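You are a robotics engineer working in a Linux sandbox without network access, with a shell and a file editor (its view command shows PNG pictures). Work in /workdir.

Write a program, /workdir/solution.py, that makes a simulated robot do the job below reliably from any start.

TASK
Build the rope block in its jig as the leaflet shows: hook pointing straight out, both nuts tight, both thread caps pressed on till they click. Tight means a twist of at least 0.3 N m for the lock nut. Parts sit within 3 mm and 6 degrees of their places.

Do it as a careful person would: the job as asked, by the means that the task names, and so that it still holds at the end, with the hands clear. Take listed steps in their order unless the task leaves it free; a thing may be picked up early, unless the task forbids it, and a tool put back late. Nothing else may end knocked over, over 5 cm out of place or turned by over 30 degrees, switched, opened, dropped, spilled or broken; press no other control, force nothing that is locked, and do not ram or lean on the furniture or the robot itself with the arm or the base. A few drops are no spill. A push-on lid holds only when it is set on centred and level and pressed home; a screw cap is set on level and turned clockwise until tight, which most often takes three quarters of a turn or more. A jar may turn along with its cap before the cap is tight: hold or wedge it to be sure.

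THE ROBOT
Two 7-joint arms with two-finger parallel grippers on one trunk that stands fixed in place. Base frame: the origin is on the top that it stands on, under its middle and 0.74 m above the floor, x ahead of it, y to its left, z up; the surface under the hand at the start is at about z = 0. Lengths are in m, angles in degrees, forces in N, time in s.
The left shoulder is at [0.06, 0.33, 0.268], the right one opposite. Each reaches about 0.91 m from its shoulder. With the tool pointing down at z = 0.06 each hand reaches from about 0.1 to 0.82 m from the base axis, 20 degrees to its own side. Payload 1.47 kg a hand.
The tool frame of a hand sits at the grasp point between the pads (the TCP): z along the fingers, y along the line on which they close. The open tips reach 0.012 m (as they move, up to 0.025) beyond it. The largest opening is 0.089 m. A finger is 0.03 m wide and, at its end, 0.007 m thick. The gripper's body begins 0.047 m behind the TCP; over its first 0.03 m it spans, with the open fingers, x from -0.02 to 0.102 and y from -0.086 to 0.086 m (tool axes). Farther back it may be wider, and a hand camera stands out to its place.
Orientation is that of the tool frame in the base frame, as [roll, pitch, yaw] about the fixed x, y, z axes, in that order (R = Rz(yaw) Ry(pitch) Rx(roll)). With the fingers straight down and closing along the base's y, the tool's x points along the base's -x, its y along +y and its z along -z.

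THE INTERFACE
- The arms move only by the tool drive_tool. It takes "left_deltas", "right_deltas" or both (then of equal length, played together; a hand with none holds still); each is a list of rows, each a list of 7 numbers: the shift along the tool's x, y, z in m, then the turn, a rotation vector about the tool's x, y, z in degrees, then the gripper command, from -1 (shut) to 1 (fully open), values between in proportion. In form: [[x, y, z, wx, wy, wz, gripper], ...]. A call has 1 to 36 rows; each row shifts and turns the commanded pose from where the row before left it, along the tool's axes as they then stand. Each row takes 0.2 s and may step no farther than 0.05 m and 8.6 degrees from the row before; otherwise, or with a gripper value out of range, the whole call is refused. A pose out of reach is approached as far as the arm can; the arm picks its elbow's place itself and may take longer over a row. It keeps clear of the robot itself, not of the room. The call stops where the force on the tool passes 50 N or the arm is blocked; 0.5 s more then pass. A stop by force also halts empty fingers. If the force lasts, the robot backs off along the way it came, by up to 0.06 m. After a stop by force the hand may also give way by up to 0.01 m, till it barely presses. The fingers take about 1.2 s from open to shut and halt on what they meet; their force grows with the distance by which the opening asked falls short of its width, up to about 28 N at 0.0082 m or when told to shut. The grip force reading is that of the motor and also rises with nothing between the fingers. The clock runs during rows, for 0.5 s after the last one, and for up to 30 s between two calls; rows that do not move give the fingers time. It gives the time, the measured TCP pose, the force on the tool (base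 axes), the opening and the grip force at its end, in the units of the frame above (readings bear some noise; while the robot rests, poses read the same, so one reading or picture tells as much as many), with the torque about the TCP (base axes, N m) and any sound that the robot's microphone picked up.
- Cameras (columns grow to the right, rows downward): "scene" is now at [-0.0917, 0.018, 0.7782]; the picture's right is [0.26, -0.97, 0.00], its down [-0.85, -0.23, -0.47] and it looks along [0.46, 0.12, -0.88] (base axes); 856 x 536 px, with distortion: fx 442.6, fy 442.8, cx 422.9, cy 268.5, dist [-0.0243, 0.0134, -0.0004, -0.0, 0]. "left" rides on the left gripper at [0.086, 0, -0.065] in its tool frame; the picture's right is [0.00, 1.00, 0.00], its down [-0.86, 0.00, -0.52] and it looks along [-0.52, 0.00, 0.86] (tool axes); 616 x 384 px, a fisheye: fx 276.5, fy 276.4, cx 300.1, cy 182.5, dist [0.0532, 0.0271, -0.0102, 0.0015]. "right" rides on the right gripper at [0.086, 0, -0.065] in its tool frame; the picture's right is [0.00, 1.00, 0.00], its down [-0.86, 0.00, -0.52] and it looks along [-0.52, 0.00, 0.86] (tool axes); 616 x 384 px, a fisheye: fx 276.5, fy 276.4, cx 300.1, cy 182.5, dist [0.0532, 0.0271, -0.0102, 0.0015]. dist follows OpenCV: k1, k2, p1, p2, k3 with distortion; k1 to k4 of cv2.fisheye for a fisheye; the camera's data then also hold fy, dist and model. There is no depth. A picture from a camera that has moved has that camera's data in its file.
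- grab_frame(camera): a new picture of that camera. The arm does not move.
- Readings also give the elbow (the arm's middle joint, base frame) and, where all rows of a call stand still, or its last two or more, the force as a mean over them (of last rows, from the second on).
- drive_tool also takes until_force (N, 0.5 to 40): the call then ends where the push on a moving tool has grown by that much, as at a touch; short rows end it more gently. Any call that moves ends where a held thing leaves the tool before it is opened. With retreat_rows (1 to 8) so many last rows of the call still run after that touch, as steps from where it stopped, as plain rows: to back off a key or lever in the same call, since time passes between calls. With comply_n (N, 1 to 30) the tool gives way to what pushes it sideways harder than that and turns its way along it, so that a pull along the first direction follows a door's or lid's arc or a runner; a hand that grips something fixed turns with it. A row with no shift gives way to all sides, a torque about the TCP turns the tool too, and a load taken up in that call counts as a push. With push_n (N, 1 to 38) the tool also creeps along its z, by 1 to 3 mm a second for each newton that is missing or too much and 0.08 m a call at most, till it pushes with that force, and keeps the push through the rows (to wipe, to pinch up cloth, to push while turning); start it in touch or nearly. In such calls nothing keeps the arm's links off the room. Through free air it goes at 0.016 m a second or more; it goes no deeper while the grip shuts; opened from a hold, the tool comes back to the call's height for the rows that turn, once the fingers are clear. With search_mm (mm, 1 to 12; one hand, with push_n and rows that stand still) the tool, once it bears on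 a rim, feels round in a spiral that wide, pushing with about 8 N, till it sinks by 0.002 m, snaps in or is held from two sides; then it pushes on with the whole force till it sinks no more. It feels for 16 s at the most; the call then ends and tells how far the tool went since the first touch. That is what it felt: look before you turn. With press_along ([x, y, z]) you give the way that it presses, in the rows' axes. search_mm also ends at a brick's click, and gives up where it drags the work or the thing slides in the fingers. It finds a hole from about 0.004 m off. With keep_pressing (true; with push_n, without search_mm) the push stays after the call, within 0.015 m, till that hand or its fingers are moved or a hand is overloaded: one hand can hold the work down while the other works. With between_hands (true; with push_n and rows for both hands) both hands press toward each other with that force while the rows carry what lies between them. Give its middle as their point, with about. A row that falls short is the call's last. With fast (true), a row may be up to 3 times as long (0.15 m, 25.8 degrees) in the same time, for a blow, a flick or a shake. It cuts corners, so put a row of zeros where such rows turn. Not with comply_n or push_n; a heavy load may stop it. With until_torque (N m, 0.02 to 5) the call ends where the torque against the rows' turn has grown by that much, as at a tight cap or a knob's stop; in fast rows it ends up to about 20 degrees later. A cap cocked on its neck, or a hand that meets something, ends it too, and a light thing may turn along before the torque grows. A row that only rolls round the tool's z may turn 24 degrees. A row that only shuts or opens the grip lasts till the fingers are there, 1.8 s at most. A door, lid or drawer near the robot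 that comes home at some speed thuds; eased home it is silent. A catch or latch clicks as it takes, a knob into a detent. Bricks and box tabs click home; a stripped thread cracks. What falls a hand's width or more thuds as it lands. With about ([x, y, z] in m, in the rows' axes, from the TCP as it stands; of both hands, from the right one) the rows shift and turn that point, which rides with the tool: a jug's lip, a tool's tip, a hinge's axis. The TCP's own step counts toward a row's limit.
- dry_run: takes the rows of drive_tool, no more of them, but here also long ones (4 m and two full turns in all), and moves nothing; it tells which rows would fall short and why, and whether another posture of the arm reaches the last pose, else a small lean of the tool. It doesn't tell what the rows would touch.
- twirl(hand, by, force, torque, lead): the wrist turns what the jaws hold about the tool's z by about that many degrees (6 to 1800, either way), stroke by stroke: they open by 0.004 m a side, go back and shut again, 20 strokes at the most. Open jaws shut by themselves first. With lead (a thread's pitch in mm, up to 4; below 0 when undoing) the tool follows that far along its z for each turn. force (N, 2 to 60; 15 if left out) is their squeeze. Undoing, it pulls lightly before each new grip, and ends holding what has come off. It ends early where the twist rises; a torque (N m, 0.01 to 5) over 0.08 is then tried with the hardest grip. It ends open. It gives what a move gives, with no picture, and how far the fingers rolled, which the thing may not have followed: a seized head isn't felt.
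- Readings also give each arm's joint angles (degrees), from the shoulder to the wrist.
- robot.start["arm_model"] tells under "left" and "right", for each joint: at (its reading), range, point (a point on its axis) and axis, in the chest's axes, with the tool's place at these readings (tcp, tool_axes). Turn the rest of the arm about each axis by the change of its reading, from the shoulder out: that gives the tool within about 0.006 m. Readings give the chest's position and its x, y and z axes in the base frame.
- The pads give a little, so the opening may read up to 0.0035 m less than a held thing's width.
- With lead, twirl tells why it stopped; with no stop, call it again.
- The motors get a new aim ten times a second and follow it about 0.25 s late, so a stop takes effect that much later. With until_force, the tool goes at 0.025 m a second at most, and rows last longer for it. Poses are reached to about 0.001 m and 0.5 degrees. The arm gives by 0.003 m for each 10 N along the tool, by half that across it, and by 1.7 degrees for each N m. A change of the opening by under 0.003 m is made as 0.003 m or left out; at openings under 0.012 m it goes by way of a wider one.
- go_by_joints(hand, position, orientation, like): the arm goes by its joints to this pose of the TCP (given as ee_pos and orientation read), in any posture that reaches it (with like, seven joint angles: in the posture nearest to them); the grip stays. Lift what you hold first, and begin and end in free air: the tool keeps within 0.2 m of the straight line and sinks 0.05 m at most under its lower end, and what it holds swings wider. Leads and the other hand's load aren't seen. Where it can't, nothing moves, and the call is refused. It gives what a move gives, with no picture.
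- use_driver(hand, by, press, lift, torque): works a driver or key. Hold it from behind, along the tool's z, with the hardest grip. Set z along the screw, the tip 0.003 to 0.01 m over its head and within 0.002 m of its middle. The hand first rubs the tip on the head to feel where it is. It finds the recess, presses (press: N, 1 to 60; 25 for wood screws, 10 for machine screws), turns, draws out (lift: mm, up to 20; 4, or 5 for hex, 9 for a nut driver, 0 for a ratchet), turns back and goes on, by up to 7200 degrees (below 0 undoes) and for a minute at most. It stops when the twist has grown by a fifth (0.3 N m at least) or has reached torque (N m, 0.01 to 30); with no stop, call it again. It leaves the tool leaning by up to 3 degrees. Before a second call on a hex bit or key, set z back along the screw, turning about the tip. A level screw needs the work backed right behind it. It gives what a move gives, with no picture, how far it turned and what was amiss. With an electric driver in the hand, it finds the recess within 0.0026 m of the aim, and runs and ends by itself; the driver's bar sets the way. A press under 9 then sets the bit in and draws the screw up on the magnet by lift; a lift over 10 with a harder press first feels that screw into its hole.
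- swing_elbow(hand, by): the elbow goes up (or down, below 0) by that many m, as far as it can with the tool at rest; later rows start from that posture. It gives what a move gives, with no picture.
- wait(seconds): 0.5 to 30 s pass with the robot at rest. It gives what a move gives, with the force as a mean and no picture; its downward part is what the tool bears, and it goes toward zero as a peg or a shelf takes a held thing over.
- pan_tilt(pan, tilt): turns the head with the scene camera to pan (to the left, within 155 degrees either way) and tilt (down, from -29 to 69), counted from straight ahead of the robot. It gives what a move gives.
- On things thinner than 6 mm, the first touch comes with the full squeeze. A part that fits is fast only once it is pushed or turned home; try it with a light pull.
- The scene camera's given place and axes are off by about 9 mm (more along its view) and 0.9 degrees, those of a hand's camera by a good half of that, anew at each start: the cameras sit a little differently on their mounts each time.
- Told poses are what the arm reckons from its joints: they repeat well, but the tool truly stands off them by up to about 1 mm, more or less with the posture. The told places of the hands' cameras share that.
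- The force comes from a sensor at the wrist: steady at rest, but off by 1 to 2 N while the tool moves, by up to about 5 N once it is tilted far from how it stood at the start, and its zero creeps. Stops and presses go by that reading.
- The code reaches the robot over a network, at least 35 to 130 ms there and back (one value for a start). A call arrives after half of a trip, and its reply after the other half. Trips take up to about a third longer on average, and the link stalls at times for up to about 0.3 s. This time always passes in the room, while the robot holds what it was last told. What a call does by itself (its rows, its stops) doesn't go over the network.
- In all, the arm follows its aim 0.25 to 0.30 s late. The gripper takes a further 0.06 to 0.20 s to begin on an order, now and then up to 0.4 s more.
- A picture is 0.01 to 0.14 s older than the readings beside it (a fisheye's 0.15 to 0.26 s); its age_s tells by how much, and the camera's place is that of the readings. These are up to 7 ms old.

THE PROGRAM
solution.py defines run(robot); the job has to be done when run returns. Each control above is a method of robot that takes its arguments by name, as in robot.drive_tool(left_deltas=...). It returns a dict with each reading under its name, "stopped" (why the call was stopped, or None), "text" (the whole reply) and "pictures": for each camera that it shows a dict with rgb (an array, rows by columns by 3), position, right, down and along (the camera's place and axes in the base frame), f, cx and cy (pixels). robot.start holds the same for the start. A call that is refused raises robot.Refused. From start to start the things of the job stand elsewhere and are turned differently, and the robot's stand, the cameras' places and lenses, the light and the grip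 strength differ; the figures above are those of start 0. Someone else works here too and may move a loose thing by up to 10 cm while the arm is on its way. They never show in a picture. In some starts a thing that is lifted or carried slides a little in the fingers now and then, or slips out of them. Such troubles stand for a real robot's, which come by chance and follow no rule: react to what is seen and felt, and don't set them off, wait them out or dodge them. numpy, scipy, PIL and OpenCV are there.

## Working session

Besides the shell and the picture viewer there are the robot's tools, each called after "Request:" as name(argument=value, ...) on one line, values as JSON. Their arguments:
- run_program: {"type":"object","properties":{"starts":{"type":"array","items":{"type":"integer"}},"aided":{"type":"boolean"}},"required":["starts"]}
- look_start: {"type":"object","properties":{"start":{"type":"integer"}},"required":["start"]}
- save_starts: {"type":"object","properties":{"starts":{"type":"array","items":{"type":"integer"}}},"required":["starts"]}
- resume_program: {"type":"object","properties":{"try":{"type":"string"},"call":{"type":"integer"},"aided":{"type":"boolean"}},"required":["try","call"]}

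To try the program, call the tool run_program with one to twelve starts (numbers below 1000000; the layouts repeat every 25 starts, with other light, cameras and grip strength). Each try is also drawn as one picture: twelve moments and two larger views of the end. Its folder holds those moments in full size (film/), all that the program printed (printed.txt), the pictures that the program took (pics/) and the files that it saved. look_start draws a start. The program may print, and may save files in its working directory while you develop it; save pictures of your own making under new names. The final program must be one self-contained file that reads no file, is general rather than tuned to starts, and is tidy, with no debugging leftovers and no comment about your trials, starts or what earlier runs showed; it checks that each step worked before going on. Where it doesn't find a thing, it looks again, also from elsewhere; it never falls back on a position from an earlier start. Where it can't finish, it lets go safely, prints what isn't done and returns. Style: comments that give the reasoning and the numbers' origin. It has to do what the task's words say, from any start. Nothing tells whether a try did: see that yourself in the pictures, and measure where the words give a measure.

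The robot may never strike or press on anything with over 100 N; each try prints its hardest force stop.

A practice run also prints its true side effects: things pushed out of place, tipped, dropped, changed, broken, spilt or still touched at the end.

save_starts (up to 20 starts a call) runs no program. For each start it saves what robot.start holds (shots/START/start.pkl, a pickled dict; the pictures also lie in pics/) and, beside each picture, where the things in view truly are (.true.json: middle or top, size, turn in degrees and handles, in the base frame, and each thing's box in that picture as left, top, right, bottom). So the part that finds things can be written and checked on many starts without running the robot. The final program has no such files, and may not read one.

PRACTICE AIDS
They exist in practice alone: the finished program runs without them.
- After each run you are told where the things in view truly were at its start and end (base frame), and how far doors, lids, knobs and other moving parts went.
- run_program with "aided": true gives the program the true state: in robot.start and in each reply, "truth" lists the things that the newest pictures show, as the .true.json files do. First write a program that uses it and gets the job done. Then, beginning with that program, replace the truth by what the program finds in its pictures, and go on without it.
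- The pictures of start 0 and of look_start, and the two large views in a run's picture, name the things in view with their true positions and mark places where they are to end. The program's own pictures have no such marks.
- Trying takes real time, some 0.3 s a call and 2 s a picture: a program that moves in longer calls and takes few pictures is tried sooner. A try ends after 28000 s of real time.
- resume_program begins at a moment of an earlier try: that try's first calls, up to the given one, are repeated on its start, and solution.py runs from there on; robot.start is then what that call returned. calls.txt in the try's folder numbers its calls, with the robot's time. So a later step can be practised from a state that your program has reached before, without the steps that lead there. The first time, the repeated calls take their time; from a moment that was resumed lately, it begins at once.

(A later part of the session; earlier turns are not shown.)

View /tmp/o.png

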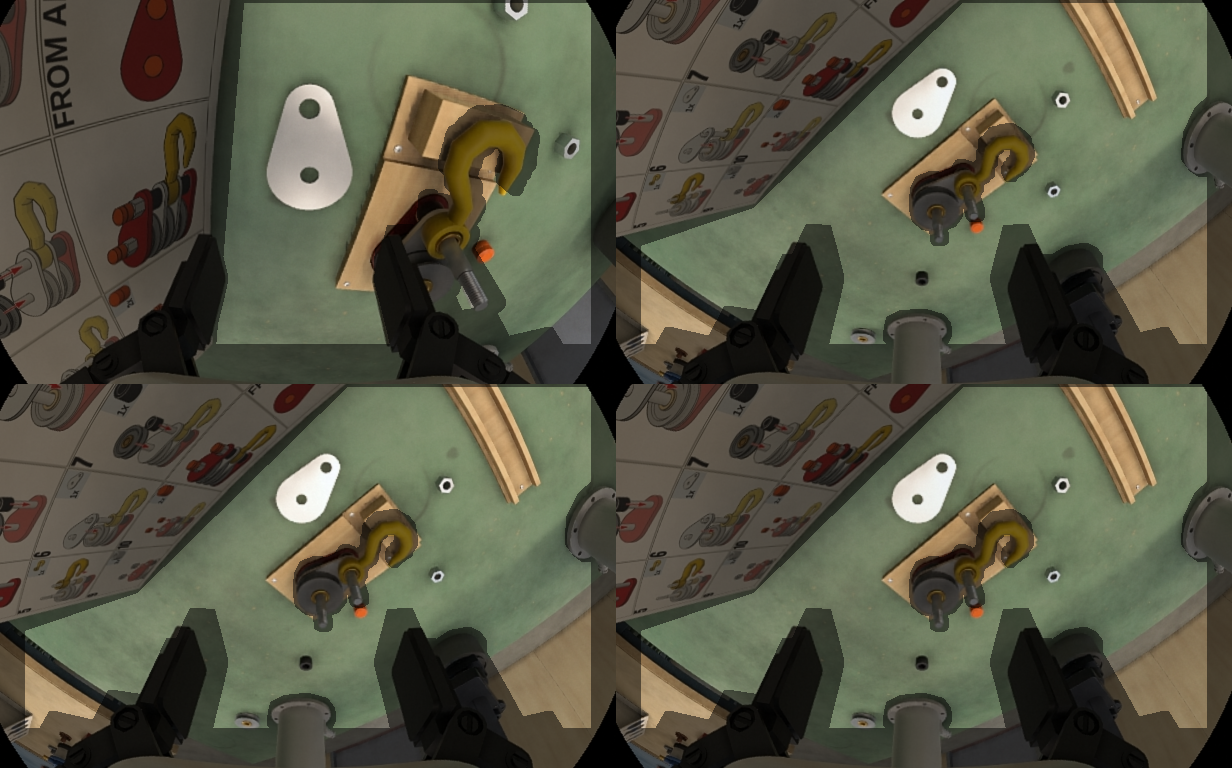

